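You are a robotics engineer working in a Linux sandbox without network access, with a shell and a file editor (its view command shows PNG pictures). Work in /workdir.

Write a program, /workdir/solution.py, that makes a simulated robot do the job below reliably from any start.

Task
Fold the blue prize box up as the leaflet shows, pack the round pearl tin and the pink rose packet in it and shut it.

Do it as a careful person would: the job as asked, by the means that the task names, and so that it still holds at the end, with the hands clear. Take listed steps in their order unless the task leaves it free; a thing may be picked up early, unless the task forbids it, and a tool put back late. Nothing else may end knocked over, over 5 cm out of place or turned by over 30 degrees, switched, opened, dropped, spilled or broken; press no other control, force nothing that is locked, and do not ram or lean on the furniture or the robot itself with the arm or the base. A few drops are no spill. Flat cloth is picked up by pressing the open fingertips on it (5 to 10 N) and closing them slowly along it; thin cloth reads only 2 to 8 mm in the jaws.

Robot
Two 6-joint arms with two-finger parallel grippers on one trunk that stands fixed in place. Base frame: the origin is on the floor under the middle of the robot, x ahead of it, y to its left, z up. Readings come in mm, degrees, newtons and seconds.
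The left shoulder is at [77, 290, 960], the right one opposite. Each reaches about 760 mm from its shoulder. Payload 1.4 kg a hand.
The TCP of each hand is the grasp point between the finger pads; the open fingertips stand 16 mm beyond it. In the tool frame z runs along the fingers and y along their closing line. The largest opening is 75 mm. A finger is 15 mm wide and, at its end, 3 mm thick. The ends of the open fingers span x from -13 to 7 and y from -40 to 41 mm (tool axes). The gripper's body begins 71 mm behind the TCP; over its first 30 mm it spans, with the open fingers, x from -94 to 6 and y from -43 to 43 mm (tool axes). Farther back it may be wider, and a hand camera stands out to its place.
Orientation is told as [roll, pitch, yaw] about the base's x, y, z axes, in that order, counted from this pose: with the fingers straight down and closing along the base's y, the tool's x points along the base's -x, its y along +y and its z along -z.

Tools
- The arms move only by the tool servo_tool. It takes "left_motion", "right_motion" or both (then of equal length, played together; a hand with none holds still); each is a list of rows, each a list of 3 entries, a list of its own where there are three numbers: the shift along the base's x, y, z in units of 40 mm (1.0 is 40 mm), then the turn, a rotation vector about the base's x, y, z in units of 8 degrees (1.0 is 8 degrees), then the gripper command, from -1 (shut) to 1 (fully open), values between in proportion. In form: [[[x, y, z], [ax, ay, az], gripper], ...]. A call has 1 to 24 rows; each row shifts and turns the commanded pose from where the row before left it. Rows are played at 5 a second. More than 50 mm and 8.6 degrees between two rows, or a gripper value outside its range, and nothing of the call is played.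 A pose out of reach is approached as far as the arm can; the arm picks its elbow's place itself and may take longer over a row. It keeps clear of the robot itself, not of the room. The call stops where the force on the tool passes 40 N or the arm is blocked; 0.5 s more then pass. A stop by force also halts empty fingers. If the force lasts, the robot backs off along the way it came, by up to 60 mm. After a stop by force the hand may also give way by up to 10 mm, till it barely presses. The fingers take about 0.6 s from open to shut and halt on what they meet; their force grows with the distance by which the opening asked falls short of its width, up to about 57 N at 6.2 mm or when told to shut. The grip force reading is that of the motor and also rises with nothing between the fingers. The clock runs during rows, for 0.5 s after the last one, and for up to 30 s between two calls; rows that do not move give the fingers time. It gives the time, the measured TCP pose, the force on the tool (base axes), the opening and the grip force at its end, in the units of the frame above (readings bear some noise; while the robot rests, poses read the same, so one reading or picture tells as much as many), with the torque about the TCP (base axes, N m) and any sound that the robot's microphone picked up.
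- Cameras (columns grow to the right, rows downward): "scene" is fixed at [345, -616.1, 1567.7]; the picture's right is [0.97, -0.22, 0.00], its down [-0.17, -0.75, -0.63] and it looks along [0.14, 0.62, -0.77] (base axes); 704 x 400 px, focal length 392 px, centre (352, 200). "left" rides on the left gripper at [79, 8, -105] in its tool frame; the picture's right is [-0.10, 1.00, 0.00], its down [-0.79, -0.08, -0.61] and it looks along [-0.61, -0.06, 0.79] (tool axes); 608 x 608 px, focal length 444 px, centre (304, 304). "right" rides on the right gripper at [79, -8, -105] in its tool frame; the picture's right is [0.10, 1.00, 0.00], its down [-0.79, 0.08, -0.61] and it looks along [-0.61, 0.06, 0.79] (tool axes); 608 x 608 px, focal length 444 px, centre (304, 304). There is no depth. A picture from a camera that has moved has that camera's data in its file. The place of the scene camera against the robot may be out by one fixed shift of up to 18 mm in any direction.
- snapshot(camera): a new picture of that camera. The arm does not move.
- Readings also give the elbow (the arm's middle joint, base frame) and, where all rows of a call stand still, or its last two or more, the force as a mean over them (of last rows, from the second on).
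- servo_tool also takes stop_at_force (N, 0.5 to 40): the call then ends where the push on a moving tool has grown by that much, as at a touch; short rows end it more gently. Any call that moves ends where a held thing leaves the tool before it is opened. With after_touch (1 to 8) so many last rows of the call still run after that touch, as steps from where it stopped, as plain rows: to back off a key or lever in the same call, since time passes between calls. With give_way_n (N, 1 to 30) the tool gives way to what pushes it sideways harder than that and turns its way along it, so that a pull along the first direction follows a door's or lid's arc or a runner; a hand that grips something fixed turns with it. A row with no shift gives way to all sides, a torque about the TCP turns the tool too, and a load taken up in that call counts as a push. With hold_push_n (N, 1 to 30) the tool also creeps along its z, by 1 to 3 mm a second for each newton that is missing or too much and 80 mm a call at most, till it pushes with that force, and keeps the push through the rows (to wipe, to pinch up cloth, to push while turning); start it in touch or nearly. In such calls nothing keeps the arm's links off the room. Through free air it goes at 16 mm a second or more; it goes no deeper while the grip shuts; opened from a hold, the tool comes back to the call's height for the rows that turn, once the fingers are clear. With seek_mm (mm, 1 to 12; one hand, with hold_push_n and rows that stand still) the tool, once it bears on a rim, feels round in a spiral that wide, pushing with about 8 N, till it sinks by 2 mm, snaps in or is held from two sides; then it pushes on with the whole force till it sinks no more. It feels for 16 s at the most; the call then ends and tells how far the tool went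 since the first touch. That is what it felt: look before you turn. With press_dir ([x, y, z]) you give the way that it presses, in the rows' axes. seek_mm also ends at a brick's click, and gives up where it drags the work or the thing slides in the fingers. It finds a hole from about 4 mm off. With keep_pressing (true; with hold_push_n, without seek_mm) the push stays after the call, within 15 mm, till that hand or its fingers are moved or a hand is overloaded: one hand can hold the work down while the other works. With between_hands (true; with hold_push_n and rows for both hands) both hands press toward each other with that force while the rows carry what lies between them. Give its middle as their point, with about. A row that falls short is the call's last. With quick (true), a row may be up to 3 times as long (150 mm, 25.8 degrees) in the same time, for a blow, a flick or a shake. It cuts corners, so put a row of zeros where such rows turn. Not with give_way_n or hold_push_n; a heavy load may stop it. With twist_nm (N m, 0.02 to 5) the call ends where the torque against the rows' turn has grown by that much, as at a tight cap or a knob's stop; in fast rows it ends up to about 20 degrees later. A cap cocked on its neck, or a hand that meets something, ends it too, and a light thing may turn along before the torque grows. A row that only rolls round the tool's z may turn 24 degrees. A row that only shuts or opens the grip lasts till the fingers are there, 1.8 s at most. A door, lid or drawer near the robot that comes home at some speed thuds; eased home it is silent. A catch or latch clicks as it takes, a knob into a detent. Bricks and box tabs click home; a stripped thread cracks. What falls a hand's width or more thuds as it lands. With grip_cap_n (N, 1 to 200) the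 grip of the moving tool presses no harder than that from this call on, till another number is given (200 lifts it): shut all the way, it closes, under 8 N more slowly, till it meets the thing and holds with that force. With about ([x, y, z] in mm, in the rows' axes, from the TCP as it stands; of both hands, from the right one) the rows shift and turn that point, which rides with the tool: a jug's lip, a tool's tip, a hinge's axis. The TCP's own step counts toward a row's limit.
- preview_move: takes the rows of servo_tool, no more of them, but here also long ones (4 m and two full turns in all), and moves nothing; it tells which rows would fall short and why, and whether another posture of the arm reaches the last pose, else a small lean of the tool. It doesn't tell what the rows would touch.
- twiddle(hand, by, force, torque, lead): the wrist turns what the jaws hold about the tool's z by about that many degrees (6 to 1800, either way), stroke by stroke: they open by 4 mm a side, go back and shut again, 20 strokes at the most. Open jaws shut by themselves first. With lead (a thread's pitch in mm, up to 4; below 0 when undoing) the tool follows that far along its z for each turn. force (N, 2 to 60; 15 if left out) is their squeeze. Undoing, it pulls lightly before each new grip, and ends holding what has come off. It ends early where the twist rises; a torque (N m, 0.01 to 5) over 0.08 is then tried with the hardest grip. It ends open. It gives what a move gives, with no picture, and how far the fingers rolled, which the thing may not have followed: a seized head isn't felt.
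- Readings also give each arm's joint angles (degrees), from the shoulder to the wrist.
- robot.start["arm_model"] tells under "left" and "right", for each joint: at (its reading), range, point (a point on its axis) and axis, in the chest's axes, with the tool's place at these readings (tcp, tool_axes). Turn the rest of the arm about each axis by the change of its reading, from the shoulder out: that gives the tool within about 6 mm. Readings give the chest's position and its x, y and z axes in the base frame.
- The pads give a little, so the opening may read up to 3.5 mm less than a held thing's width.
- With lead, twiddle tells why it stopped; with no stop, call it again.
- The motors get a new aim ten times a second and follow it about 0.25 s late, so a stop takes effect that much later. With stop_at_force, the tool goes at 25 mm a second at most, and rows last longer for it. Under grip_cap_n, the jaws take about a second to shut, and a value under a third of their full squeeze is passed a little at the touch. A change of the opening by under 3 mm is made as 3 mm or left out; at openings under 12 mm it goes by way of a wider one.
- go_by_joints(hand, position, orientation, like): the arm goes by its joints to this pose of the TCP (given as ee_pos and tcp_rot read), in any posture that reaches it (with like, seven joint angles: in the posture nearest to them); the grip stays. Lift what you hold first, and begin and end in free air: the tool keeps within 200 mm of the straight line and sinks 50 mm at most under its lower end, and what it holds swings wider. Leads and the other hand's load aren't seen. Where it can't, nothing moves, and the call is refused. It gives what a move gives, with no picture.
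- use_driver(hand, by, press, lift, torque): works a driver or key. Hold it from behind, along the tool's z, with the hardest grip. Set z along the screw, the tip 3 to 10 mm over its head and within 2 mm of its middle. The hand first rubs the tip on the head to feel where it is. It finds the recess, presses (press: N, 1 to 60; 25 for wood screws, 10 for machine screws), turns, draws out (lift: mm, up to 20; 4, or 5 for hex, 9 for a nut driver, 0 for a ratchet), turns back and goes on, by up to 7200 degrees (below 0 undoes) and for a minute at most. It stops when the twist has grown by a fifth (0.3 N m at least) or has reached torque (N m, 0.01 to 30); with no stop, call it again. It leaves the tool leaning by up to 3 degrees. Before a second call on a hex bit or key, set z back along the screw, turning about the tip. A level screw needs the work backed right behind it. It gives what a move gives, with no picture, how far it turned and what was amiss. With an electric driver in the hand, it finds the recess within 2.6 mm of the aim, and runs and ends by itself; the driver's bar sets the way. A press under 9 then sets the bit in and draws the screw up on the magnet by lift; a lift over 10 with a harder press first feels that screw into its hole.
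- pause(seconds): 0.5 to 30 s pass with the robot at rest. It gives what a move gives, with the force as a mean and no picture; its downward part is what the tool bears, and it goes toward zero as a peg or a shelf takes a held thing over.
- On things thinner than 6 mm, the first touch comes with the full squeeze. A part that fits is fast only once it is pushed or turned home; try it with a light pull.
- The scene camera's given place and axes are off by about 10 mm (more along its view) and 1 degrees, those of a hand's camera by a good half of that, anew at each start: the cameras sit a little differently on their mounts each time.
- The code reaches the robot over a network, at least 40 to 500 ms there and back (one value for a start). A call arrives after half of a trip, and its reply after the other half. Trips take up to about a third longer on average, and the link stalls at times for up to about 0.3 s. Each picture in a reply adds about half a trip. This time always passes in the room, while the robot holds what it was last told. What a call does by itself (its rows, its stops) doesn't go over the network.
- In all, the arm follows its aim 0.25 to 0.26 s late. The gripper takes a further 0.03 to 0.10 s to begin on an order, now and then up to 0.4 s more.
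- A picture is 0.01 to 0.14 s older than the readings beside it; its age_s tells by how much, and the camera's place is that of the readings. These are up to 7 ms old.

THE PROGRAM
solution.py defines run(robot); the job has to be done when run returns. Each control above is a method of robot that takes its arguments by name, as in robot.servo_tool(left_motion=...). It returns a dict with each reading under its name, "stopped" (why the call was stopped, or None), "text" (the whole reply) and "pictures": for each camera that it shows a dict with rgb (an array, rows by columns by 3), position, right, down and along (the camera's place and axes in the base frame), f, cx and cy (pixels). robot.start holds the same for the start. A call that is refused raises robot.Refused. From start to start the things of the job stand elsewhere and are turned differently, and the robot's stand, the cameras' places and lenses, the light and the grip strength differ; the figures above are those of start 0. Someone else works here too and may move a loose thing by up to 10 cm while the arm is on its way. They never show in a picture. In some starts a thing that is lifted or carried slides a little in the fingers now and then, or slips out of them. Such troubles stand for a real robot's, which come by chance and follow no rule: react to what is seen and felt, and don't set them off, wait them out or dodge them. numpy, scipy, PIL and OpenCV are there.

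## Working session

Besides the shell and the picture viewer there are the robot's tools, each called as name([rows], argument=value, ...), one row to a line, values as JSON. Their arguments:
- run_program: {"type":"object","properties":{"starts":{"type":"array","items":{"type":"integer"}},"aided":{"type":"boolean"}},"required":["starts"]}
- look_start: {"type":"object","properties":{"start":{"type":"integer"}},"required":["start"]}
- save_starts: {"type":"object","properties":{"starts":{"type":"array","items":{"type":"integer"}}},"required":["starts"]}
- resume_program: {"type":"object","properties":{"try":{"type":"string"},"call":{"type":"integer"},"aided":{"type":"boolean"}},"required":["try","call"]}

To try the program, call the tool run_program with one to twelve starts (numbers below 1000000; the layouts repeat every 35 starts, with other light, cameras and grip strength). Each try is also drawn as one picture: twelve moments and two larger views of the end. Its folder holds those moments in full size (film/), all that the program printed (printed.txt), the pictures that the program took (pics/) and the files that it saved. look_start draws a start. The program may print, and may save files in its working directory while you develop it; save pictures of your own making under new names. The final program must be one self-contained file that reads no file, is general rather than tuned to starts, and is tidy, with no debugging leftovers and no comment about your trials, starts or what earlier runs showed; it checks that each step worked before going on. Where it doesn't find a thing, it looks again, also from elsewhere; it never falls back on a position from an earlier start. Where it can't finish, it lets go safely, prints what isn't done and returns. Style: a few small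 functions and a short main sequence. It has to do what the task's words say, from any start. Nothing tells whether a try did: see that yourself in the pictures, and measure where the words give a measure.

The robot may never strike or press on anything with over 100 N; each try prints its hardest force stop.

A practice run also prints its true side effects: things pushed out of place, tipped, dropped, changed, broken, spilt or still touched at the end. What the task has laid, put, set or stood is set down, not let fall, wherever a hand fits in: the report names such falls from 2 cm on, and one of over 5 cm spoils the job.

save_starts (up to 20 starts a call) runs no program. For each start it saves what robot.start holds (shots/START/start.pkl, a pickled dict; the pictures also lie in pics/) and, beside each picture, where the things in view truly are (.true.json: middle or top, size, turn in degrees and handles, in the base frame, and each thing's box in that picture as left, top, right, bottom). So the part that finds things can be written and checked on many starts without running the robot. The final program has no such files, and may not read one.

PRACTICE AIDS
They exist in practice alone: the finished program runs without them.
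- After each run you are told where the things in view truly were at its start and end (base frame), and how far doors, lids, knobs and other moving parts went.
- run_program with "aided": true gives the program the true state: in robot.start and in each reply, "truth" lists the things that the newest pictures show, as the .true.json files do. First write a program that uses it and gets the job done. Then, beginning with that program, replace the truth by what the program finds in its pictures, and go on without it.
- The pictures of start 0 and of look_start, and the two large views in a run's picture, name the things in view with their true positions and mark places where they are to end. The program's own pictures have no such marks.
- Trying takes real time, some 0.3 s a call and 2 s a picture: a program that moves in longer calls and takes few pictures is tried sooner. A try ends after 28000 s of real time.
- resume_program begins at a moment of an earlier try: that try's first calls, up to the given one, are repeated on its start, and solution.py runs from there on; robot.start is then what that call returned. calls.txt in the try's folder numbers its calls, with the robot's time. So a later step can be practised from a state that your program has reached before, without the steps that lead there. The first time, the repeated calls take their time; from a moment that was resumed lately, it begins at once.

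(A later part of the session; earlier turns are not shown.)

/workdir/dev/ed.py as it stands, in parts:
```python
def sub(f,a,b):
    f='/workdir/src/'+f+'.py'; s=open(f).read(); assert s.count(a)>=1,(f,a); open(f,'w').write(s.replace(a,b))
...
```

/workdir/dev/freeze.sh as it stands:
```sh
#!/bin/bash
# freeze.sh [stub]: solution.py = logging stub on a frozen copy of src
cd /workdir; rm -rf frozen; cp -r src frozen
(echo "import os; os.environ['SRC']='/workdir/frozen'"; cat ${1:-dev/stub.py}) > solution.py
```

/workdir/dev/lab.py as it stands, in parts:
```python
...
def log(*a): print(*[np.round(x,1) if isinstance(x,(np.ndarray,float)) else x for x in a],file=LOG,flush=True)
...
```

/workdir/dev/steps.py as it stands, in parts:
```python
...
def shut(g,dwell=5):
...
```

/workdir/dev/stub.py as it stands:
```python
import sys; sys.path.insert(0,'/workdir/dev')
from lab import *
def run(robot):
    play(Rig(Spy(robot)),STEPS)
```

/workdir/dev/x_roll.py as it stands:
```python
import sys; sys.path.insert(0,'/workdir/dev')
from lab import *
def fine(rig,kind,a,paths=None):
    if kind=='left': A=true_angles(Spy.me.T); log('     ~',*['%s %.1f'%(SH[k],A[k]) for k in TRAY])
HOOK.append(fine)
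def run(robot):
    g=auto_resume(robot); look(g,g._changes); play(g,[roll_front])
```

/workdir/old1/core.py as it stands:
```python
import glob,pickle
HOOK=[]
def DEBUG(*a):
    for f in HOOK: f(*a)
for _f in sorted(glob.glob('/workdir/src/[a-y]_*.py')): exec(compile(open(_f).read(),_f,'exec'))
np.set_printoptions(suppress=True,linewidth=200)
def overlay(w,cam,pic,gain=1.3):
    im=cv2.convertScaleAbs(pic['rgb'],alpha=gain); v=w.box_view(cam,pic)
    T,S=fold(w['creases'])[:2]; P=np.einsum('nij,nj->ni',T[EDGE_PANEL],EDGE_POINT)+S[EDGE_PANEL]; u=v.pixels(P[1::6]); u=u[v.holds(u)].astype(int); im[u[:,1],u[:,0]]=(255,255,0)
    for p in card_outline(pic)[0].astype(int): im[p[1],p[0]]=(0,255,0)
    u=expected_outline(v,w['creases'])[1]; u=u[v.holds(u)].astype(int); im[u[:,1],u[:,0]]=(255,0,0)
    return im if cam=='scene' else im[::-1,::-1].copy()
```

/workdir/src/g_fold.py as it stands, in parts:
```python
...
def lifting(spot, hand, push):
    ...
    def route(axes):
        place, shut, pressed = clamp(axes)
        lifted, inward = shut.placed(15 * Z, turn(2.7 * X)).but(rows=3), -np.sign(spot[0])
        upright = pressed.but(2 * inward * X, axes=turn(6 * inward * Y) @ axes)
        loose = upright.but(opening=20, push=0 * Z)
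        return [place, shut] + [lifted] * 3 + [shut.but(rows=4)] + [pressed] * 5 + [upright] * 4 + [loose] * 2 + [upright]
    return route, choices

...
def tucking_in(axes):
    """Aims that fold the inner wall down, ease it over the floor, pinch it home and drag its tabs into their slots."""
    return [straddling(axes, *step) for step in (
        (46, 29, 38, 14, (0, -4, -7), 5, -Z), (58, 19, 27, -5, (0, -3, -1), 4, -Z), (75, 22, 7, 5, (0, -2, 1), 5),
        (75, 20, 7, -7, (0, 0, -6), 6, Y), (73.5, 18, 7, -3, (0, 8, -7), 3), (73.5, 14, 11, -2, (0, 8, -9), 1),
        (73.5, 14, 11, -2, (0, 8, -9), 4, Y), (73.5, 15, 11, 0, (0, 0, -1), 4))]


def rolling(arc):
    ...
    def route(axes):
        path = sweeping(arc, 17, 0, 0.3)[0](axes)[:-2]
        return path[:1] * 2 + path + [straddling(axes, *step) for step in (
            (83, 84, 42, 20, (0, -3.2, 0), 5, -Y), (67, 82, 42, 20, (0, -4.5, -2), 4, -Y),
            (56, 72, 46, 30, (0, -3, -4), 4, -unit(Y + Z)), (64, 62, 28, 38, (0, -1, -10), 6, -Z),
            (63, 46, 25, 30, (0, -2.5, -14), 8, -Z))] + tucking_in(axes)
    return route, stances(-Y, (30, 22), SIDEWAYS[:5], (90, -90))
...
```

View /workdir/pics/a.png

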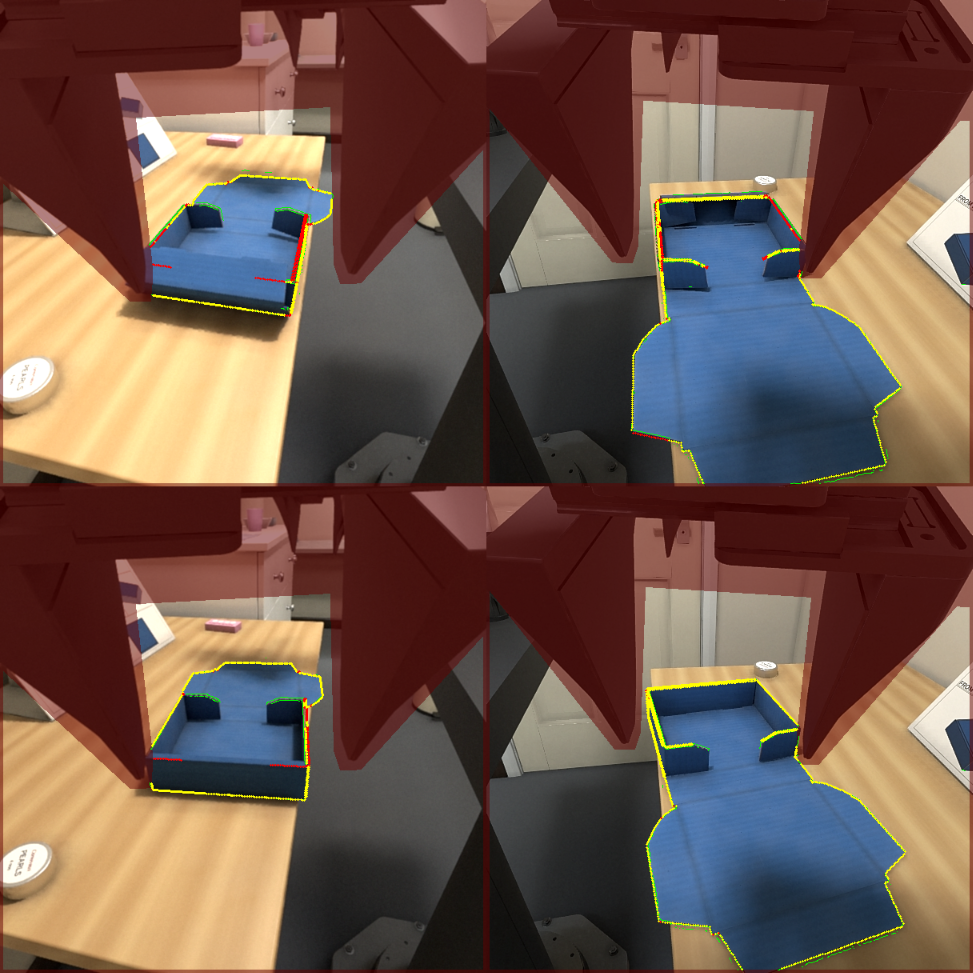

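```bash
cd /workdir && bash dev/freeze.sh dev/x_roll.py && ls runs | tail -8 && cat dev/t8.py dev/v8.py dev/core.py
```

```text
077_start4
077_start5
077_start6
077_start8
077_start9
078_start1
079_start8
080_start8
from lab import *
import sys
for a in sys.argv[1:]:
    run,n=a.split(':'); shots,r=shots_at(run,int(n)); w=copy.deepcopy(r['rig']['world']); A=true_angles(r['truth'])
    w.loosen(6); w.lock(TRAY); L=np.array(w.fit(shots)); k=[NAMES.index(c) for c in ('front','rim','inner')]; kk=[NAMES.index(c) for c in TRAY]
    print(a,'front %.0f'%A['front'],'all %.2f'%share_seen(*L),'wall %.2f'%share_seen(*L[:,k]),'tray %.2f'%share_seen(*L[:,kk]),(L[1,k]/L[0,k]).round(2),L[0,k].round())
# v8.py cols scale run/call[:later call for the world]...
from lab import *
from ov import montage
import sys
ims=[];C={}
for a in sys.argv[3:]:
    run,n=a.split('/'); n,_,m=n.partition(':'); R=C.setdefault(run,list(records(run))); r=[r for r in R if r['n']==int(n)][0]
    q=[x for x in R if x['n']>=int(m or n)][0]['rig']; w=q['world']; h=r['cam']; w.__dict__.setdefault('locked',[])
    s=Shot(h,r['pic'],q['wood'][h],gripper_mask(r['pic'],w.tool_view(h,r['pic']),r['reading'][h+'_opening']))
    im=overlay(w,s); cv2.putText(im,f"{a} {h}",(3,22),0,.8,(255,255,0),2); ims.append(im)
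montage(ims,int(sys.argv[1]),float(sys.argv[2]))
import os,glob,pickle,copy,time
HOOK=[]
def DEBUG(*a):
    for f in HOOK: f(*a)
for _f in sorted(glob.glob(os.environ.get('SRC','/workdir/src')+'/[a-y]_*.py')): exec(compile(open(_f).read(),_f,'exec'))
np.set_printoptions(suppress=True,linewidth=200)
def overlay(w,shot,gain=1.3):
    im=cv2.convertScaleAbs(shot.picture['rgb'],alpha=gain); v=w.box_view(shot); im[shot.kinds==HIDDEN]//=2; im[shot.kinds==HIDDEN,0]+=50
    for p in shot.edges.astype(int): im[p[1],p[0]]=(0,255,0)
    i,u,n,l=expected_edges(shot,v,w['creases']); gaps=shot.nearest_edges(u,n,8)[1] if len(u) else []
    for p,g in zip(u.astype(int),gaps): cv2.circle(im,tuple(map(int,p)),1,(255,255,0) if g<3 else (255,0,0),-1)
    return im[::-1,::-1].copy()
```

resume_program(try="077_start1", call=224, aided=true)

```text
start 1: the program ran to its end; ended at 464 s after 29 calls; force stops 0; side effects: none; picture: runs/081_start1/film.png
truly, at the start (base frame, mm): blue prize box middle [383.0, -78.0, 751.0], turned 151.0 degrees; round pearl tin middle [453.0, 231.0, 760.0], turned -177.0 degrees; blue prize box inside top [383.0, -80.0, 753.0], turned 151.0 degrees; pink rose packet middle [453.0, -501.0, 760.0], turned 139.0 degrees; blue prize box back wall middle [332.0, -171.0, 751.0], turned to -0.0 degrees (shut 90.0, open 0.0); blue prize box lid middle [284.0, -259.0, 751.0], turned to -0.0 degrees (shut 90.0, open 0.0); blue prize box right back ear middle [232.0, -115.0, 751.0], turned to 0.0 degrees (shut 90.0, open 0.0); blue prize box right lid wing middle [190.0, -211.0, 751.0], turned to 0.0 degrees (shut 90.0, open 0.0); blue prize box left back ear middle [434.0, -226.0, 751.0], turned to 0.0 degrees (shut 90.0, open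 0.0); blue prize box left lid wing middle [375.0, -313.0, 751.0], turned to 0.0 degrees (shut 90.0, open 0.0); blue prize box right side middle [282.0, -22.0, 751.0], turned to 0.0 degrees (shut 90.0, open 0.0); blue prize box lid flap middle [237.0, -343.0, 751.0], turned to 0.0 degrees (shut 90.0, open 0.0); blue prize box left side middle [485.0, -134.0, 751.0], turned to 0.0 degrees (shut 90.0, open 0.0); blue prize box front wall middle [435.0, 14.0, 751.0], turned to -0.0 degrees (shut 90.0, open 0.0); blue prize box right front ear middle [334.0, 72.0, 751.0], turned to -0.0 degrees (shut 90.0, open 0.0); blue prize box wall top middle [448.0, 38.0, 751.0], turned to -0.0 degrees (shut 90.0, open 0.0)
truly, at the end (base frame, mm): blue prize box middle [386.0, -66.0, 751.0], turned 178.0 degrees; round pearl tin middle [488.0, 282.0, 760.0], turned -177.0 degrees; blue prize box inside top [386.0, -67.0, 753.0], turned 178.0 degrees; pink rose packet middle [453.0, -501.0, 760.0], turned 139.0 degrees; blue prize box lid middle [381.0, -272.0, 751.0], turned to -0.0 degrees (shut 90.0, open 0.0); blue prize box lid flap middle [378.0, -368.0, 752.0], turned to 0.5 degrees (shut 90.0, open 0.0); blue prize box right lid wing middle [275.0, -272.0, 752.0], turned to 1.2 degrees (shut 90.0, open 0.0); blue prize box right back ear middle [315.0, -142.0, 780.0], turned to 89.5 degrees (shut 90.0, open 0.0); blue prize box back wall middle [383.0, -171.0, 751.0], turned to 0.0 degrees (shut 90.0, open 0.0); blue prize box left lid wing middle [486.0, -278.0, 752.0], turned to 1.2 degrees (shut 90.0, open 0.0); blue prize box left back ear middle [452.0, -147.0, 779.0], turned to 85.9 degrees (shut 90.0, open 0.0); blue prize box right side middle [290.0, -63.0,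 775.0], turned to 80.2 degrees (shut 90.0, open 0.0); blue prize box inner wall middle [389.0, 37.0, 819.0], turned to 1.5 degrees (shut 90.0, open 0.0); blue prize box wall top middle [389.0, 45.0, 793.0], turned to 52.9 degrees (shut 90.0, open 0.0); blue prize box left side middle [481.0, -68.0, 775.0], turned to 81.4 degrees (shut 90.0, open 0.0); blue prize box front wall middle [389.0, 31.0, 771.0], turned to 52.0 degrees (shut 90.0, open 0.0)
truly, parts that move: blue prize box back wall turns from 90 (shut) to 0 (open) degrees: -0 at the start, -1.2 to 0.7 on the way, 0 at the end; blue prize box lid turns from 90 (shut) to 0 (open) degrees: -0 at the start, -0.3 to 0.6 on the way, -0 at the end; blue prize box right back ear turns from 90 (shut) to 0 (open) degrees: 0 at the start, 0 to 89.9 on the way, 89.5 at the end; blue prize box right lid wing turns from 90 (shut) to 0 (open) degrees: 0 at the start, 0 to 1.2 on the way, 1.2 at the end; blue prize box left back ear turns from 90 (shut) to 0 (open) degrees: 0 at the start, 0 to 86.1 on the way, 85.9 at the end; blue prize box left lid wing turns from 90 (shut) to 0 (open) degrees: 0 at the start, 0 to 1.2 on the way, 1.2 at the end; blue prize box right side turns from 90 (shut) to 0 (open) degrees: 0 at the start, 0 to 91.6 on the way, 80.2 at the end; blue prize box lid flap turns from 90 (shut) to 0 (open) degrees: 0 at the start, 0 to 0.5 on the way, 0.5 at the end
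```

resume_program(try="077_start3", call=205, aided=true)

```text
start 3: the program ran to its end; ended at 533 s after 34 calls; force stops 0; side effects: none; picture: runs/082_start3/film.png
truly, at the start (base frame, mm): blue prize box middle [419.0, 14.0, 751.0], turned 173.0 degrees; round pearl tin middle [435.0, 370.0, 760.0], turned -79.0 degrees; blue prize box inside top [419.0, 12.0, 753.0], turned 173.0 degrees; pink rose packet middle [495.0, -351.0, 760.0], turned -138.0 degrees; blue prize box right lid wing middle [289.0, -181.0, 751.0], turned to 0.0 degrees (shut 90.0, open 0.0); blue prize box right back ear middle [292.0, -76.0, 751.0], turned to 0.0 degrees (shut 90.0, open 0.0); blue prize box lid middle [394.0, -191.0, 751.0], turned to 0.0 degrees (shut 90.0, open 0.0); blue prize box right front ear middle [318.0, 135.0, 751.0], turned to -0.0 degrees (shut 90.0, open 0.0); blue prize box back wall middle [406.0, -91.0, 751.0], turned to -0.0 degrees (shut 90.0, open 0.0); blue prize box right side middle [305.0, 28.0, 751.0], turned to 0.0 degrees (shut 90.0, open 0.0); blue prize box lid flap middle [382.0, -286.0, 751.0], turned to 0.0 degrees (shut 90.0, open 0.0); blue prize box front wall middle [432.0, 119.0, 751.0], turned to -0.0 degrees (shut 90.0, open 0.0); blue prize box wall top middle [436.0, 146.0, 751.0], turned to -0.0 degrees (shut 90.0, open 0.0); blue prize box inner wall middle [439.0, 173.0, 751.0], turned to 0.0 degrees (shut 90.0, open 0.0); blue prize box left lid wing middle [498.0, -207.0, 751.0], turned to 0.0 degrees (shut 90.0, open 0.0); blue prize box left back ear middle [521.0, -105.0, 751.0], turned to 0.0 degrees (shut 90.0, open 0.0)
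truly, at the end (base frame, mm): blue prize box middle [381.0, 6.0, 751.0], turned -179.0 degrees; round pearl tin middle [435.0, 370.0, 760.0], turned -79.0 degrees; blue prize box inside top [381.0, 4.0, 753.0], turned -179.0 degrees; pink rose packet middle [495.0, -351.0, 760.0], turned -138.0 degrees; blue prize box lid flap middle [388.0, -296.0, 752.0], turned to 0.1 degrees (shut 90.0, open 0.0); blue prize box lid middle [386.0, -200.0, 752.0], turned to -0.0 degrees (shut 90.0, open 0.0); blue prize box right lid wing middle [281.0, -206.0, 752.0], turned to 1.1 degrees (shut 90.0, open 0.0); blue prize box left lid wing middle [491.0, -201.0, 752.0], turned to 1.1 degrees (shut 90.0, open 0.0); blue prize box wall top middle [379.0, 84.0, 800.0], turned to 83.0 degrees (shut 90.0, open 0.0); blue prize box front wall middle [379.0, 88.0, 776.0], turned to 89.4 degrees (shut 90.0, open 0.0); blue prize box back wall middle [384.0, -100.0, 752.0], turned to 0.0 degrees (shut 90.0, open 0.0); blue prize box inner wall middle [379.0, 81.0, 777.0], turned to 96.1 degrees (shut 90.0, open 0.0); blue prize box right back ear middle [318.0, -75.0, 776.0], turned to 87.1 degrees (shut 90.0, open 0.0); blue prize box left front ear middle [442.0, 86.0, 776.0], turned to 89.6 degrees (shut 90.0, open 0.0); blue prize box left back ear middle [448.0, -72.0, 776.0], turned to 86.2 degrees (shut 90.0, open 0.0); blue prize box right side middle [289.0, 4.0, 776.0], turned to 88.8 degrees (shut 90.0, open 0.0)
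truly, parts that move: blue prize box right lid wing turns from 90 (shut) to 0 (open) degrees: 0 at the start, 0 to 5.1 on the way, 1.1 at the end; blue prize box right back ear turns from 90 (shut) to 0 (open) degrees: 0 at the start, -4.8 to 152.3 on the way, 87.1 at the end; blue prize box lid turns from 90 (shut) to 0 (open) degrees: 0 at the start, -0.4 to 5.8 on the way, -0 at the end; blue prize box right front ear turns from 90 (shut) to 0 (open) degrees: -0 at the start, -4.8 to 152.3 on the way, 89.6 at the end; blue prize box back wall turns from 90 (shut) to 0 (open) degrees: -0 at the start, -1.3 to 13.5 on the way, 0 at the end; blue prize box right side turns from 90 (shut) to 0 (open) degrees: 0 at the start, 0 to 136.8 on the way, 88.8 at the end; blue prize box lid flap turns from 90 (shut) to 0 (open) degrees: 0 at the start, 0 to 0.1 on the way, 0.1 at the end; blue prize box front wall turns from 90 (shut) to 0 (open) degrees: -0 at the start, -0 to 90.9 on the way, 89.4 at the end
```

```bash
cd /workdir && bash dev/F 081_start1 2; bash dev/F 082_start3 12
```

```text
resume 1.1 077_start1 224
look 227 0.93 (388,11,2) e(-3,-5,-0.4) NBE=89/90
 plan 2s l lean(-10,29) yaw 5 o0 r lean(-8,-20) yaw 93 o40
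5 m(3,-0,0) l(-6,173,4) ~ front 1.9 rim 0.3 inner 0.1 FS 80.5 NS 79.5 FFE 83.1 NFE 89.7
6 m(0,3,-4) l(-2,162,11) ~ front 10.2 rim 6.2 inner 5.4 FS 80.5 NS 83.2 FFE 83.1 NFE 89.7
7 m(-2,4,-2) l(0,161,16) ~ front 10.7 rim 7.2 inner 6.3 FS 80.5 NS 83.9 FFE 83.1 NFE 89.7
8 m(-2,4,-1) l(-0,148,42) ~ front 23.8 rim 11.8 inner 10.5 FS 80.5 NS 83.9 FFE 83.1 NFE 89.7
9 m(-1,1,1) l(-1,129,64) ~ front 40.7 rim 11.7 inner 10.5 FS 80.5 NS 83.9 FFE 83.1 NFE 89.7
10 m(3,2,4) l(-6,104,82) ~ front 61.4 rim 8.4 inner 7.4 FS 80.5 NS 85.5 FFE 83.1 NFE 89.7
11 m(4,2,2) l(-7,84,90) ~ front 76.3 rim 7.2 inner 6.2 FS 79.7 NS 85.4 FFE 86.4 NFE 89.7
12 m(-1,3,-3) l(-3,89,80) ~ front 89.0 rim 5.5 inner 4.8 FS 79.6 NS 89.7 FFE 89.4 NFE 89.7
13 m(-0,1,-1) l(-4,75,76) ~ front 90.7 rim 14.3 inner 11.7 FS 79.6 NS 89.8 FFE 92.1 NFE 93.6
14 m(-0,3,-3) l(-5,62,63) ~ front 90.9 rim 35.1 inner 12.9 FS 79.6 NS 89.9 FFE 95.6 NFE 98.4
15 m(0,-2,1) l(-4,66,53) ~ front 90.7 rim 44.8 inner 10.8 FS 80.0 NS 90.0 FFE 97.1 NFE 96.0
16 m(2,3,-3) l(-6,60,42) ~ front 90.8 rim 86.0 inner 10.2 FS 89.2 NS 89.2 FFE 97.9 NFE 98.2
17 m(-3,14,-18) l(-1,39,43) ~ front 90.8 rim 88.4 inner 9.7 FS 89.8 NS 89.8 FFE 97.9 NFE 98.2
17 m(-4,15,-18) l(-0,39,42) ~ front 90.8 rim 90.2 inner 9.7 FS 90.2 NS 90.2 FFE 97.8 NFE 98.1
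17 m(-5,13,-15) l(0,40,39) ~ front 90.7 rim 98.0 inner 12.6 FS 91.6 NS 91.6 FFE 95.4 NFE 95.7
look 250 0.48 (386,-70,-3) e(0,-4,-1.5) front=90/52 rim=81/53 inner=98/2 FS=90/81 FFE=90 FBE=90/86 NS=90/80
look 253 0.71 (382,-71,-2) e(-4,-5,-0.3) front=49/52 rim=28/53 inner=35/2
DONE
253 front=52 rim=53 FS=81 FFE=86 FBE=86 NS=80 NFE=90 NBE=90 x=386 y=-66 yaw=-2
real 62 s
resume 1.4 077_start3 205
look 208 0.91 (389,15,1) e(-8,-6,-0.9) NBE=88/88
 plan 2s l lean(-10,29) yaw 5 o0 r lean(-8,-20) yaw 93 o40
12 m(1,5,-2) l(-9,84,79) ~ front 90.4 rim 6.1 inner 5.2 FS 79.8 NS 89.4 FFE 90.6 NFE 89.9
13 m(1,-0,-0) l(-9,73,75) ~ front 90.8 rim 14.8 inner 12.1 FS 79.8 NS 89.4 FFE 92.2 NFE 94.7
14 m(0,2,-1) l(-9,60,61) ~ front 90.9 rim 38.6 inner 12.9 FS 79.8 NS 89.5 FFE 96.2 NFE 98.9
15 m(0,-0,1) l(-8,61,52) ~ front 90.8 rim 46.5 inner 12.6 FS 80.4 NS 89.5 FFE 97.5 NFE 97.5
16 m(2,3,-2) l(-11,56,42) ~ front 90.8 rim 86.3 inner 10.6 FS 89.2 NS 89.1 FFE 97.7 NFE 96.3
17 m(5,8,0) l(-13,43,24) ~ front 90.6 rim 98.3 inner 27.9 FS 90.9 NS 90.6 FFE 93.0 NFE 92.8
 ! 226 ['stopped in row 4 (left hand): the held thing left the tool
18 m(2,-4,-4) l(-14,48,25) ~ front 90.5 rim 97.1 inner 50.5 FS 90.7 NS 90.1 FFE 90.8 NFE 91.1
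18 m(1,-2,-2) l(-14,47,23) ~ front 90.5 rim 97.4 inner 52.7 FS 90.6 NS 90.1 FFE 90.4 NFE 90.7
20 m(-0,-1,-5) l(-13,52,26) o 12.9 ~ front 90.6 rim 69.8 inner 103.1 FS 88.2 NS 89.3 FFE 91.2 NFE 91.3
 ! 231 ['heard: click, click']
23 m(4,-8,8) l(-19,65,6) ~ front 90.2 rim 83.2 inner 97.3 FS 88.9 NS 88.8 FFE 89.9 NFE 90.0
 ! 232 ['stopped in row 4 (left hand): the held thing left the tool
24 m(1,-5,5) l(-15,63,10) ~ front 89.5 rim 83.0 inner 96.1 FS 88.9 NS 88.9 FFE 89.6 NFE 89.6
24 m(-2,-5,2) l(-12,65,13) ~ front 89.5 rim 83.0 inner 96.1 FS 88.9 NS 88.8 FFE 89.6 NFE 89.6
look 239 0.92 (373,1,1) e(-8,-5,-0.3) front=89/89 rim=81/83 inner=98/96 FS=90 FFE=90/90 NS=90
DONE
239 front=89 rim=83 inner=96 FS=89 FFE=90 FBE=86 NS=89 NFE=90 NBE=87 x=381 y=6
real 89 s
```

```bash
cd /workdir && grep -v '~\|glance' runs/081_start1/log.txt | sed -n 8,22p | cut -c1-200;  grep -v '~\|glance' runs/082_start3/log.txt | sed -n 10,22p | cut -c1-200
```

```text
236 . 9 x(-0.3,0.9,-0.5) m(-1,1,1) d(-7,-11,-1.8) l(-1,129,64) r(-102,-43,18) front=41
237 . 10 x(-0.4,1.0,-0.4) m(3,2,4) d(-7,-11,-1.8) l(-6,104,82) r(-102,-43,18) front=61 rim=8 inner=7 NS=86
238 . 11 x(-0.2,1.2,-0.1) m(4,2,2) d(-7,-11,-1.8) l(-7,84,90) r(-102,-43,18) front=76 FFE=86
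239 . 12 x(0.1,1.3,0.0) m(-1,3,-3) d(-7,-12,-1.9) l(-3,89,80) r(-100,-43,18) front=89 rim=6 inner=5 FFE=89 NS=90
240 . 13 x(0.0,1.5,-0.2) m(-0,1,-1) d(-7,-11,-1.8) l(-4,75,76) r(-100,-43,18) front=91 rim=14 inner=12 FFE=92 NFE=94
241 . 14 x(0.0,1.6,-0.3) m(-0,3,-3) d(-7,-11,-1.7) l(-5,62,63) r(-100,-43,18) rim=35 FFE=96 NFE=98
242 . 15 x(-0.0,1.9,-0.5) m(0,-2,1) d(-6,-12,-1.8) l(-4,66,53) r(-99,-44,18) rim=45 NFE=96
243 . 16 x(-0.0,1.7,-0.5) m(2,3,-3) d(-6,-12,-1.8) l(-6,60,42) r(-99,-47,19) rim=86 FS=89 FFE=98 NFE=98 x=382 y=1 yaw=-2
244 . 17 x(0.2,1.9,-0.7) m(-3,14,-18) d(-6,-12,-1.8) l(-1,39,43) r(-99,-47,19) rim=88 inner=10 x=388 y=-27
245 . 17 x(-0.1,3.0,-2.1) m(-4,15,-18) d(-6,-12,-1.8) l(-0,39,42) r(-99,-47,19) rim=90
246 . 17 x(-0.4,4.0,-3.5) m(-5,13,-15) d(-6,-12,-1.8) l(0,40,39) r(-99,-47,19) rim=98 inner=13 FS=92 FFE=95 NS=92 NFE=96
look 250 0.48 (386,-70,-3) e(0,-4,-1.5) front=90/52 rim=81/53 inner=98/2 FS=90/81 FFE=90 FBE=90/86 NS=90/80
look 253 0.71 (382,-71,-2) e(-4,-5,-0.3) front=49/52 rim=28/53 inner=35/2
DONE
253  front=52 rim=53 FS=81 FFE=86 FBE=86 NS=80 NFE=90 NBE=90 x=386 y=-66 yaw=-2
219 . 11 x(-0.5,1.2,0.1) m(6,3,4) d(-11,-16,-1.9) l(-14,79,87) r(-107,-48,19) front=78 FFE=87 NS=83 tilt=0
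220 . 12 x(-0.0,1.4,0.4) m(1,5,-2) d(-12,-16,-1.9) l(-9,84,79) r(-105,-48,19) front=90 FFE=91 NS=89 NFE=90
221 . 13 x(0.0,1.8,0.2) m(1,-0,-0) d(-12,-16,-2.0) l(-9,73,75) r(-105,-48,19) rim=15 inner=12 FFE=92 NFE=95
222 . 14 x(0.1,1.8,0.2) m(0,2,-1) d(-11,-16,-1.9) l(-9,60,61) r(-105,-48,19) rim=39 FFE=96 NFE=99
223 . 15 x(0.1,2.0,0.2) m(0,-0,1) d(-11,-16,-1.9) l(-8,61,52) r(-104,-48,19) rim=46
224 . 16 x(0.2,1.9,0.2) m(2,3,-2) d(-11,-16,-1.9) l(-11,56,42) r(-107,-51,20) rim=86 FS=89 NFE=96 x=383 y=3 yaw=-2
225 . 17 x(0.3,2.2,0.1) m(5,8,0) d(-11,-16,-1.9) l(-13,43,24) r(-107,-51,20) rim=98 inner=28 FS=91 FFE=93 NFE=93 y=-1
   ! 226 ['stopped in row 4 (left hand): the held thing left the tool; the commanded pose is now the measured one']
228 . 18 x(0.7,2.8,0.1) m(2,-4,-4) d(-18,-30,-4.3) l(-14,48,25) r(-112,-58,14) inner=50 FFE=91 NFE=91 x=380
229 . 18 x(0.7,2.8,0.1) m(1,-2,-2) d(-18,-28,-3.9) l(-14,47,23) r(-112,-57,14) inner=53 y=-3
230 . 20 x(0.8,2.7,-0.1) m(-0,-1,-5) d(-18,-30,-3.9) l(-13,52,26) o 12.9 r(-113,-59,14) rim=70 inner=103 FS=88
   ! 231 ['heard: click, click']
231 . 23 x(0.8,2.6,-0.5) m(4,-8,8) d(-16,-24,-0.5) l(-19,65,6) r(-109,-59,14) rim=83 inner=97 y=4 yaw=3
```

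```bash
cd /workdir/dev && cat ed.py && python - <<'EOF'
from ed import *
sub('g_fold.py','''        loose = upright.but(opening=20, push=0 * Z)
        return [place, shut] + [lifted] * 3 + [shut.but(rows=4)] + [pressed] * 5 + [upright] * 4 + [loose] * 2 + [upright]
''','''        regrip = [upright.but(opening=opening, push=0 * Z) for opening in (20, 20, 0, 0)] + [upright]
        return [place, shut] + [lifted] * 3 + [shut.but(rows=4)] + [pressed] * 5 + [upright] * 4 + regrip
''')
sub('g_fold.py','''            (63, 46, 25, 30, (0, -2.5, -14), 8, -Z))] + tucking_in(axes)''','''            (63, 46, 25, 30, (0, -2.5, -14), 8, -Z), *[(63, 46, 25, 30, (0, -2.5, -14), 3)] * 2)] + tucking_in(axes)''')
EOF
cd .. && bash dev/freeze.sh dev/x_roll.py
```

```text
def sub(f,a,b):
    f='/workdir/src/'+f+'.py'; s=open(f).read(); assert s.count(a)>=1,(f,a); open(f,'w').write(s.replace(a,b))
def cut(f,a,b,new):
    f='/workdir/src/'+f+'.py'; s=open(f).read(); i=s.index(a); j=s.index(b,i+1) if b else len(s); open(f,'w').write(s[:i]+new+s[j:])Traceback (most recent call last):
  File "<stdin>", line 2, in <module>
  File "/workdir/dev/ed.py", line 2, in sub
    f='/workdir/src/'+f+'.py'; s=open(f).read(); assert s.count(a)>=1,(f,a); open(f,'w').write(s.replace(a,b))
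                                 ~~~~^^^
FileNotFoundError: [Errno 2] No such file or directory: '/workdir/src/g_fold.py.py'
```

resume_program(try="077_start1", call=224, aided=true)

```text
start 1: the program ran to its end; ended at 465 s after 31 calls; force stops 0; side effects: none; picture: runs/083_start1/film.png
truly, at the start (base frame, mm): blue prize box middle [383.0, -78.0, 751.0], turned 151.0 degrees; round pearl tin middle [453.0, 231.0, 760.0], turned -177.0 degrees; blue prize box inside top [383.0, -80.0, 753.0], turned 151.0 degrees; pink rose packet middle [453.0, -501.0, 760.0], turned 139.0 degrees; blue prize box back wall middle [332.0, -171.0, 751.0], turned to -0.0 degrees (shut 90.0, open 0.0); blue prize box lid middle [284.0, -259.0, 751.0], turned to -0.0 degrees (shut 90.0, open 0.0); blue prize box right back ear middle [232.0, -115.0, 751.0], turned to 0.0 degrees (shut 90.0, open 0.0); blue prize box right lid wing middle [190.0, -211.0, 751.0], turned to 0.0 degrees (shut 90.0, open 0.0); blue prize box left back ear middle [434.0, -226.0, 751.0], turned to 0.0 degrees (shut 90.0, open 0.0); blue prize box left lid wing middle [375.0, -313.0, 751.0], turned to 0.0 degrees (shut 90.0, open 0.0); blue prize box right side middle [282.0, -22.0, 751.0], turned to 0.0 degrees (shut 90.0, open 0.0); blue prize box lid flap middle [237.0, -343.0, 751.0], turned to 0.0 degrees (shut 90.0, open 0.0); blue prize box left side middle [485.0, -134.0, 751.0], turned to 0.0 degrees (shut 90.0, open 0.0); blue prize box front wall middle [435.0, 14.0, 751.0], turned to -0.0 degrees (shut 90.0, open 0.0); blue prize box right front ear middle [334.0, 72.0, 751.0], turned to -0.0 degrees (shut 90.0, open 0.0); blue prize box wall top middle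 [448.0, 38.0, 751.0], turned to -0.0 degrees (shut 90.0, open 0.0)
truly, at the end (base frame, mm): blue prize box middle [390.0, -73.0, 751.0], turned 178.0 degrees; round pearl tin middle [488.0, 282.0, 760.0], turned -177.0 degrees; blue prize box inside top [390.0, -74.0, 753.0], turned 178.0 degrees; pink rose packet middle [453.0, -501.0, 760.0], turned 139.0 degrees; blue prize box lid middle [384.0, -279.0, 751.0], turned to -0.0 degrees (shut 90.0, open 0.0); blue prize box right lid wing middle [278.0, -279.0, 752.0], turned to 1.2 degrees (shut 90.0, open 0.0); blue prize box lid flap middle [381.0, -375.0, 752.0], turned to 0.5 degrees (shut 90.0, open 0.0); blue prize box right back ear middle [319.0, -149.0, 780.0], turned to 89.4 degrees (shut 90.0, open 0.0); blue prize box back wall middle [387.0, -178.0, 751.0], turned to 0.0 degrees (shut 90.0, open 0.0); blue prize box left lid wing middle [489.0, -285.0, 752.0], turned to 1.2 degrees (shut 90.0, open 0.0); blue prize box left back ear middle [456.0, -155.0, 779.0], turned to 85.9 degrees (shut 90.0, open 0.0); blue prize box right side middle [294.0, -70.0, 775.0], turned to 80.1 degrees (shut 90.0, open 0.0); blue prize box inner wall middle [393.0, 32.0, 819.0], turned to 1.5 degrees (shut 90.0, open 0.0); blue prize box left side middle [485.0, -75.0, 775.0], turned to 81.4 degrees (shut 90.0, open 0.0); blue prize box wall top middle [393.0, 38.0, 793.0], turned to 47.9 degrees (shut 90.0, open 0.0); blue prize box front wall middle [392.0, 24.0, 771.0], turned to 52.1 degrees (shut 90.0, open 0.0)
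truly, parts that move: blue prize box back wall turns from 90 (shut) to 0 (open) degrees: -0 at the start, -1.2 to 0.7 on the way, 0 at the end; blue prize box lid turns from 90 (shut) to 0 (open) degrees: -0 at the start, -0.3 to 0.5 on the way, -0 at the end; blue prize box right back ear turns from 90 (shut) to 0 (open) degrees: 0 at the start, 0 to 89.9 on the way, 89.4 at the end; blue prize box right lid wing turns from 90 (shut) to 0 (open) degrees: 0 at the start, 0 to 1.2 on the way, 1.2 at the end; blue prize box left back ear turns from 90 (shut) to 0 (open) degrees: 0 at the start, 0 to 86.1 on the way, 85.9 at the end; blue prize box left lid wing turns from 90 (shut) to 0 (open) degrees: 0 at the start, 0 to 1.2 on the way, 1.2 at the end; blue prize box right side turns from 90 (shut) to 0 (open) degrees: 0 at the start, 0 to 89.9 on the way, 80.1 at the end; blue prize box lid flap turns from 90 (shut) to 0 (open) degrees: 0 at the start, 0 to 0.5 on the way, 0.5 at the end
```

```bash
cd /workdir && grep -v '~\|glance' runs/083_start1/log.txt | sed -n '13,$p' | sed 's/ x([^)]*)//' | cut -c1-160
```

```text
241 . 14 m(-1,3,-3) d(-6,-11,-1.6) l(-4,63,63) r(-99,-43,18) rim=34 FFE=95 NFE=97
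242 . 15 m(1,-4,1) d(-5,-11,-1.7) l(-4,68,52) r(-98,-43,19) rim=42 inner=10
243 . 16 m(3,0,-7) d(-5,-11,-1.7) l(-6,63,46) r(-99,-47,19) rim=72 FS=86 FFE=102 NS=87 NFE=106 x=382 y=1
244 . 16 m(3,0,-6) d(-5,-11,-1.7) l(-6,63,46) r(-99,-47,19) NFE=104
245 . 16 m(3,1,-4) d(-5,-11,-1.7) l(-6,62,44) r(-99,-47,19) rim=84 FS=89 NS=89
246 . 17 m(-6,16,-20) d(-5,-11,-1.7) l(3,37,44) r(-99,-47,19) inner=8 x=391 y=-30
247 . 17 m(-7,16,-20) d(-5,-11,-1.7) l(3,37,44) r(-99,-47,19) rim=86
248 . 17 m(-7,16,-20) d(-5,-11,-1.7) l(4,37,44) r(-99,-47,19)
look 252 0.46 (390,-77,-3) e(0,-4,-1.5) front=90/52 rim=81/48 inner=98/2 FS=90/81 FFE=90 FBE=90/86 NS=90/80
look 255 0.72 (386,-78,-2) e(-4,-5,-0.3) front=50/52 rim=26/48 inner=31/2
DONE
255  front=52 rim=48 FS=81 FFE=86 FBE=86 NS=80 NFE=90 NBE=89 x=390 y=-73 yaw=-2
real 48 s
```

```bash
cd /workdir/dev && python - <<'EOF'
from ed import *
sub('g_fold','''        loose = upright.but(opening=20, push=0 * Z)
        return [place, shut] + [lifted] * 3 + [shut.but(rows=4)] + [pressed] * 5 + [upright] * 4 + [loose] * 2 + [upright]
''','''        regrip = [upright.but(opening=opening, push=0 * Z) for opening in (20, 20, 0, 0)] + [upright]
        return [place, shut] + [lifted] * 3 + [shut.but(rows=4)] + [pressed] * 5 + [upright] * 4 + regrip
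''')
sub('g_fold','''            (63, 46, 25, 30, (0, -2.5, -14), 8, -Z))] + tucking_in(axes)''','''            (63, 46, 25, 30, (0, -2.5, -14), 8, -Z), *[(63, 46, 25, 30, (0, -2.5, -14), 3)] * 2)] + tucking_in(axes)''')
EOF
cd .. && bash dev/freeze.sh dev/x_roll.py && cat > dev/G <<'EOF'
#!/bin/bash
# G [from line]: last run's log, compact
grep -v '~\|glance\|^ *?' /workdir/runs/${2:-$(ls /workdir/runs | tail -1)}/log.txt | sed -n "${1:-1},\$p" | sed 's/ x([^)]*)//; s/; the comm.*//; s/^[0-9]* \. //' | cut -c1-160
EOF
```

```text
(no output)
```

resume_program(try="077_start1", call=224, aided=true)

```text
start 1: the program ran to its end; ended at 472 s after 31 calls; force stops 0; side effects: none; picture: runs/084_start1/film.png
truly, at the start (base frame, mm): blue prize box middle [383.0, -78.0, 751.0], turned 151.0 degrees; round pearl tin middle [453.0, 231.0, 760.0], turned -177.0 degrees; blue prize box inside top [383.0, -80.0, 753.0], turned 151.0 degrees; pink rose packet middle [453.0, -501.0, 760.0], turned 139.0 degrees; blue prize box back wall middle [332.0, -171.0, 751.0], turned to -0.0 degrees (shut 90.0, open 0.0); blue prize box lid middle [284.0, -259.0, 751.0], turned to -0.0 degrees (shut 90.0, open 0.0); blue prize box right back ear middle [232.0, -115.0, 751.0], turned to 0.0 degrees (shut 90.0, open 0.0); blue prize box right lid wing middle [190.0, -211.0, 751.0], turned to 0.0 degrees (shut 90.0, open 0.0); blue prize box left back ear middle [434.0, -226.0, 751.0], turned to 0.0 degrees (shut 90.0, open 0.0); blue prize box left lid wing middle [375.0, -313.0, 751.0], turned to 0.0 degrees (shut 90.0, open 0.0); blue prize box right side middle [282.0, -22.0, 751.0], turned to 0.0 degrees (shut 90.0, open 0.0); blue prize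 box lid flap middle [237.0, -343.0, 751.0], turned to 0.0 degrees (shut 90.0, open 0.0); blue prize box left side middle [485.0, -134.0, 751.0], turned to 0.0 degrees (shut 90.0, open 0.0); blue prize box front wall middle [435.0, 14.0, 751.0], turned to -0.0 degrees (shut 90.0, open 0.0); blue prize box right front ear middle [334.0, 72.0, 751.0], turned to -0.0 degrees (shut 90.0, open 0.0); blue prize box wall top middle [448.0, 38.0, 751.0], turned to -0.0 degrees (shut 90.0, open 0.0)
truly, at the end (base frame, mm): blue prize box middle [383.0, 4.0, 751.0], turned 180.0 degrees; round pearl tin middle [488.0, 282.0, 760.0], turned -177.0 degrees; blue prize box inside top [383.0, 2.0, 753.0], turned 180.0 degrees; pink rose packet middle [453.0, -501.0, 760.0], turned 139.0 degrees; blue prize box lid flap middle [382.0, -298.0, 752.0], turned to 0.5 degrees (shut 90.0, open 0.0); blue prize box lid middle [382.0, -202.0, 752.0], turned to -0.1 degrees (shut 90.0, open 0.0); blue prize box right lid wing middle [277.0, -205.0, 752.0], turned to 1.2 degrees (shut 90.0, open 0.0); blue prize box left lid wing middle [488.0, -206.0, 752.0], turned to 1.1 degrees (shut 90.0, open 0.0); blue prize box wall top middle [384.0, 82.0, 800.0], turned to 81.7 degrees (shut 90.0, open 0.0); blue prize box back wall middle [383.0, -102.0, 752.0], turned to 0.1 degrees (shut 90.0, open 0.0); blue prize box front wall middle [384.0, 86.0, 776.0], turned to 89.5 degrees (shut 90.0, open 0.0); blue prize box right back ear middle [318.0, -74.0, 776.0], turned to 89.6 degrees (shut 90.0, open 0.0); blue prize box inner wall middle [384.0, 79.0, 777.0], turned to 97.4 degrees (shut 90.0, open 0.0); blue prize box left back ear middle [448.0, -77.0, 776.0], turned to 85.9 degrees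 (shut 90.0, open 0.0); blue prize box left front ear middle [446.0, 82.0, 776.0], turned to 89.6 degrees (shut 90.0, open 0.0); blue prize box right side middle [291.0, 4.0, 776.0], turned to 88.9 degrees (shut 90.0, open 0.0)
truly, parts that move: blue prize box back wall turns from 90 (shut) to 0 (open) degrees: -0 at the start, -1.2 to 0.5 on the way, 0.1 at the end; blue prize box lid turns from 90 (shut) to 0 (open) degrees: -0 at the start, -0.3 to 0.5 on the way, -0.1 at the end; blue prize box right back ear turns from 90 (shut) to 0 (open) degrees: 0 at the start, 0 to 89.9 on the way, 89.6 at the end; blue prize box right lid wing turns from 90 (shut) to 0 (open) degrees: 0 at the start, 0 to 1.2 on the way, 1.2 at the end; blue prize box left back ear turns from 90 (shut) to 0 (open) degrees: 0 at the start, 0 to 86.1 on the way, 85.9 at the end; blue prize box left lid wing turns from 90 (shut) to 0 (open) degrees: 0 at the start, 0 to 1.2 on the way, 1.1 at the end; blue prize box right side turns from 90 (shut) to 0 (open) degrees: 0 at the start, 0 to 90.1 on the way, 88.9 at the end; blue prize box lid flap turns from 90 (shut) to 0 (open) degrees: 0 at the start, 0 to 0.5 on the way, 0.5 at the end
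```

```bash
cd /workdir && bash dev/G 13
```

```text
14 m(-4,3,-4) d(-7,-11,-2.0) l(0,61,64) r(-100,-43,18) rim=35 FFE=96 NFE=97
15 m(-0,-3,0) d(-5,-13,-2.1) l(-2,65,53) r(-98,-44,18) rim=44 NFE=96
16 m(2,1,-2) d(-5,-13,-2.1) l(-4,60,42) r(-98,-47,19) rim=87 FS=90 NFE=97 x=382 y=1
19 m(6,-6,4) d(-8,-19,-3.6) l(-10,50,20) r(-102,-49,18) o 2.2 front=89 rim=96 inner=37 FFE=91 NFE=91
   ! 245 ['stopped in row 4 (left hand): the held thing left the tool
20 m(5,-5,3) d(-9,-18,-3.7) l(-9,57,17) r(-103,-47,19) inner=60
20 m(5,-1,3) d(-9,-17,-3.5) l(-9,55,17) r(-103,-46,18)
22 m(4,-3,3) d(-8,-17,-3.4) l(-8,63,17) o 10.4 r(-102,-47,19) rim=74 inner=106
   ! 250 ['heard: click, click']
25 m(4,-7,8) d(-7,-15,-1.9) l(-9,69,6) r(-101,-47,18) rim=82 inner=98 y=4
26 m(0,-3,7) d(-8,-14,-1.8) l(-6,67,8) r(-101,-46,19) x=384
look 255 0.93 (380,0,-1) e(-3,-4,-1.0) front=89/90 rim=81/82 inner=98/97 FS=90 FFE=90/90 NS=90
DONE
255  front=90 rim=82 inner=97 FS=89 FFE=90 FBE=86 NS=89 NFE=90 NBE=90 x=383 y=4
real 57 s
```

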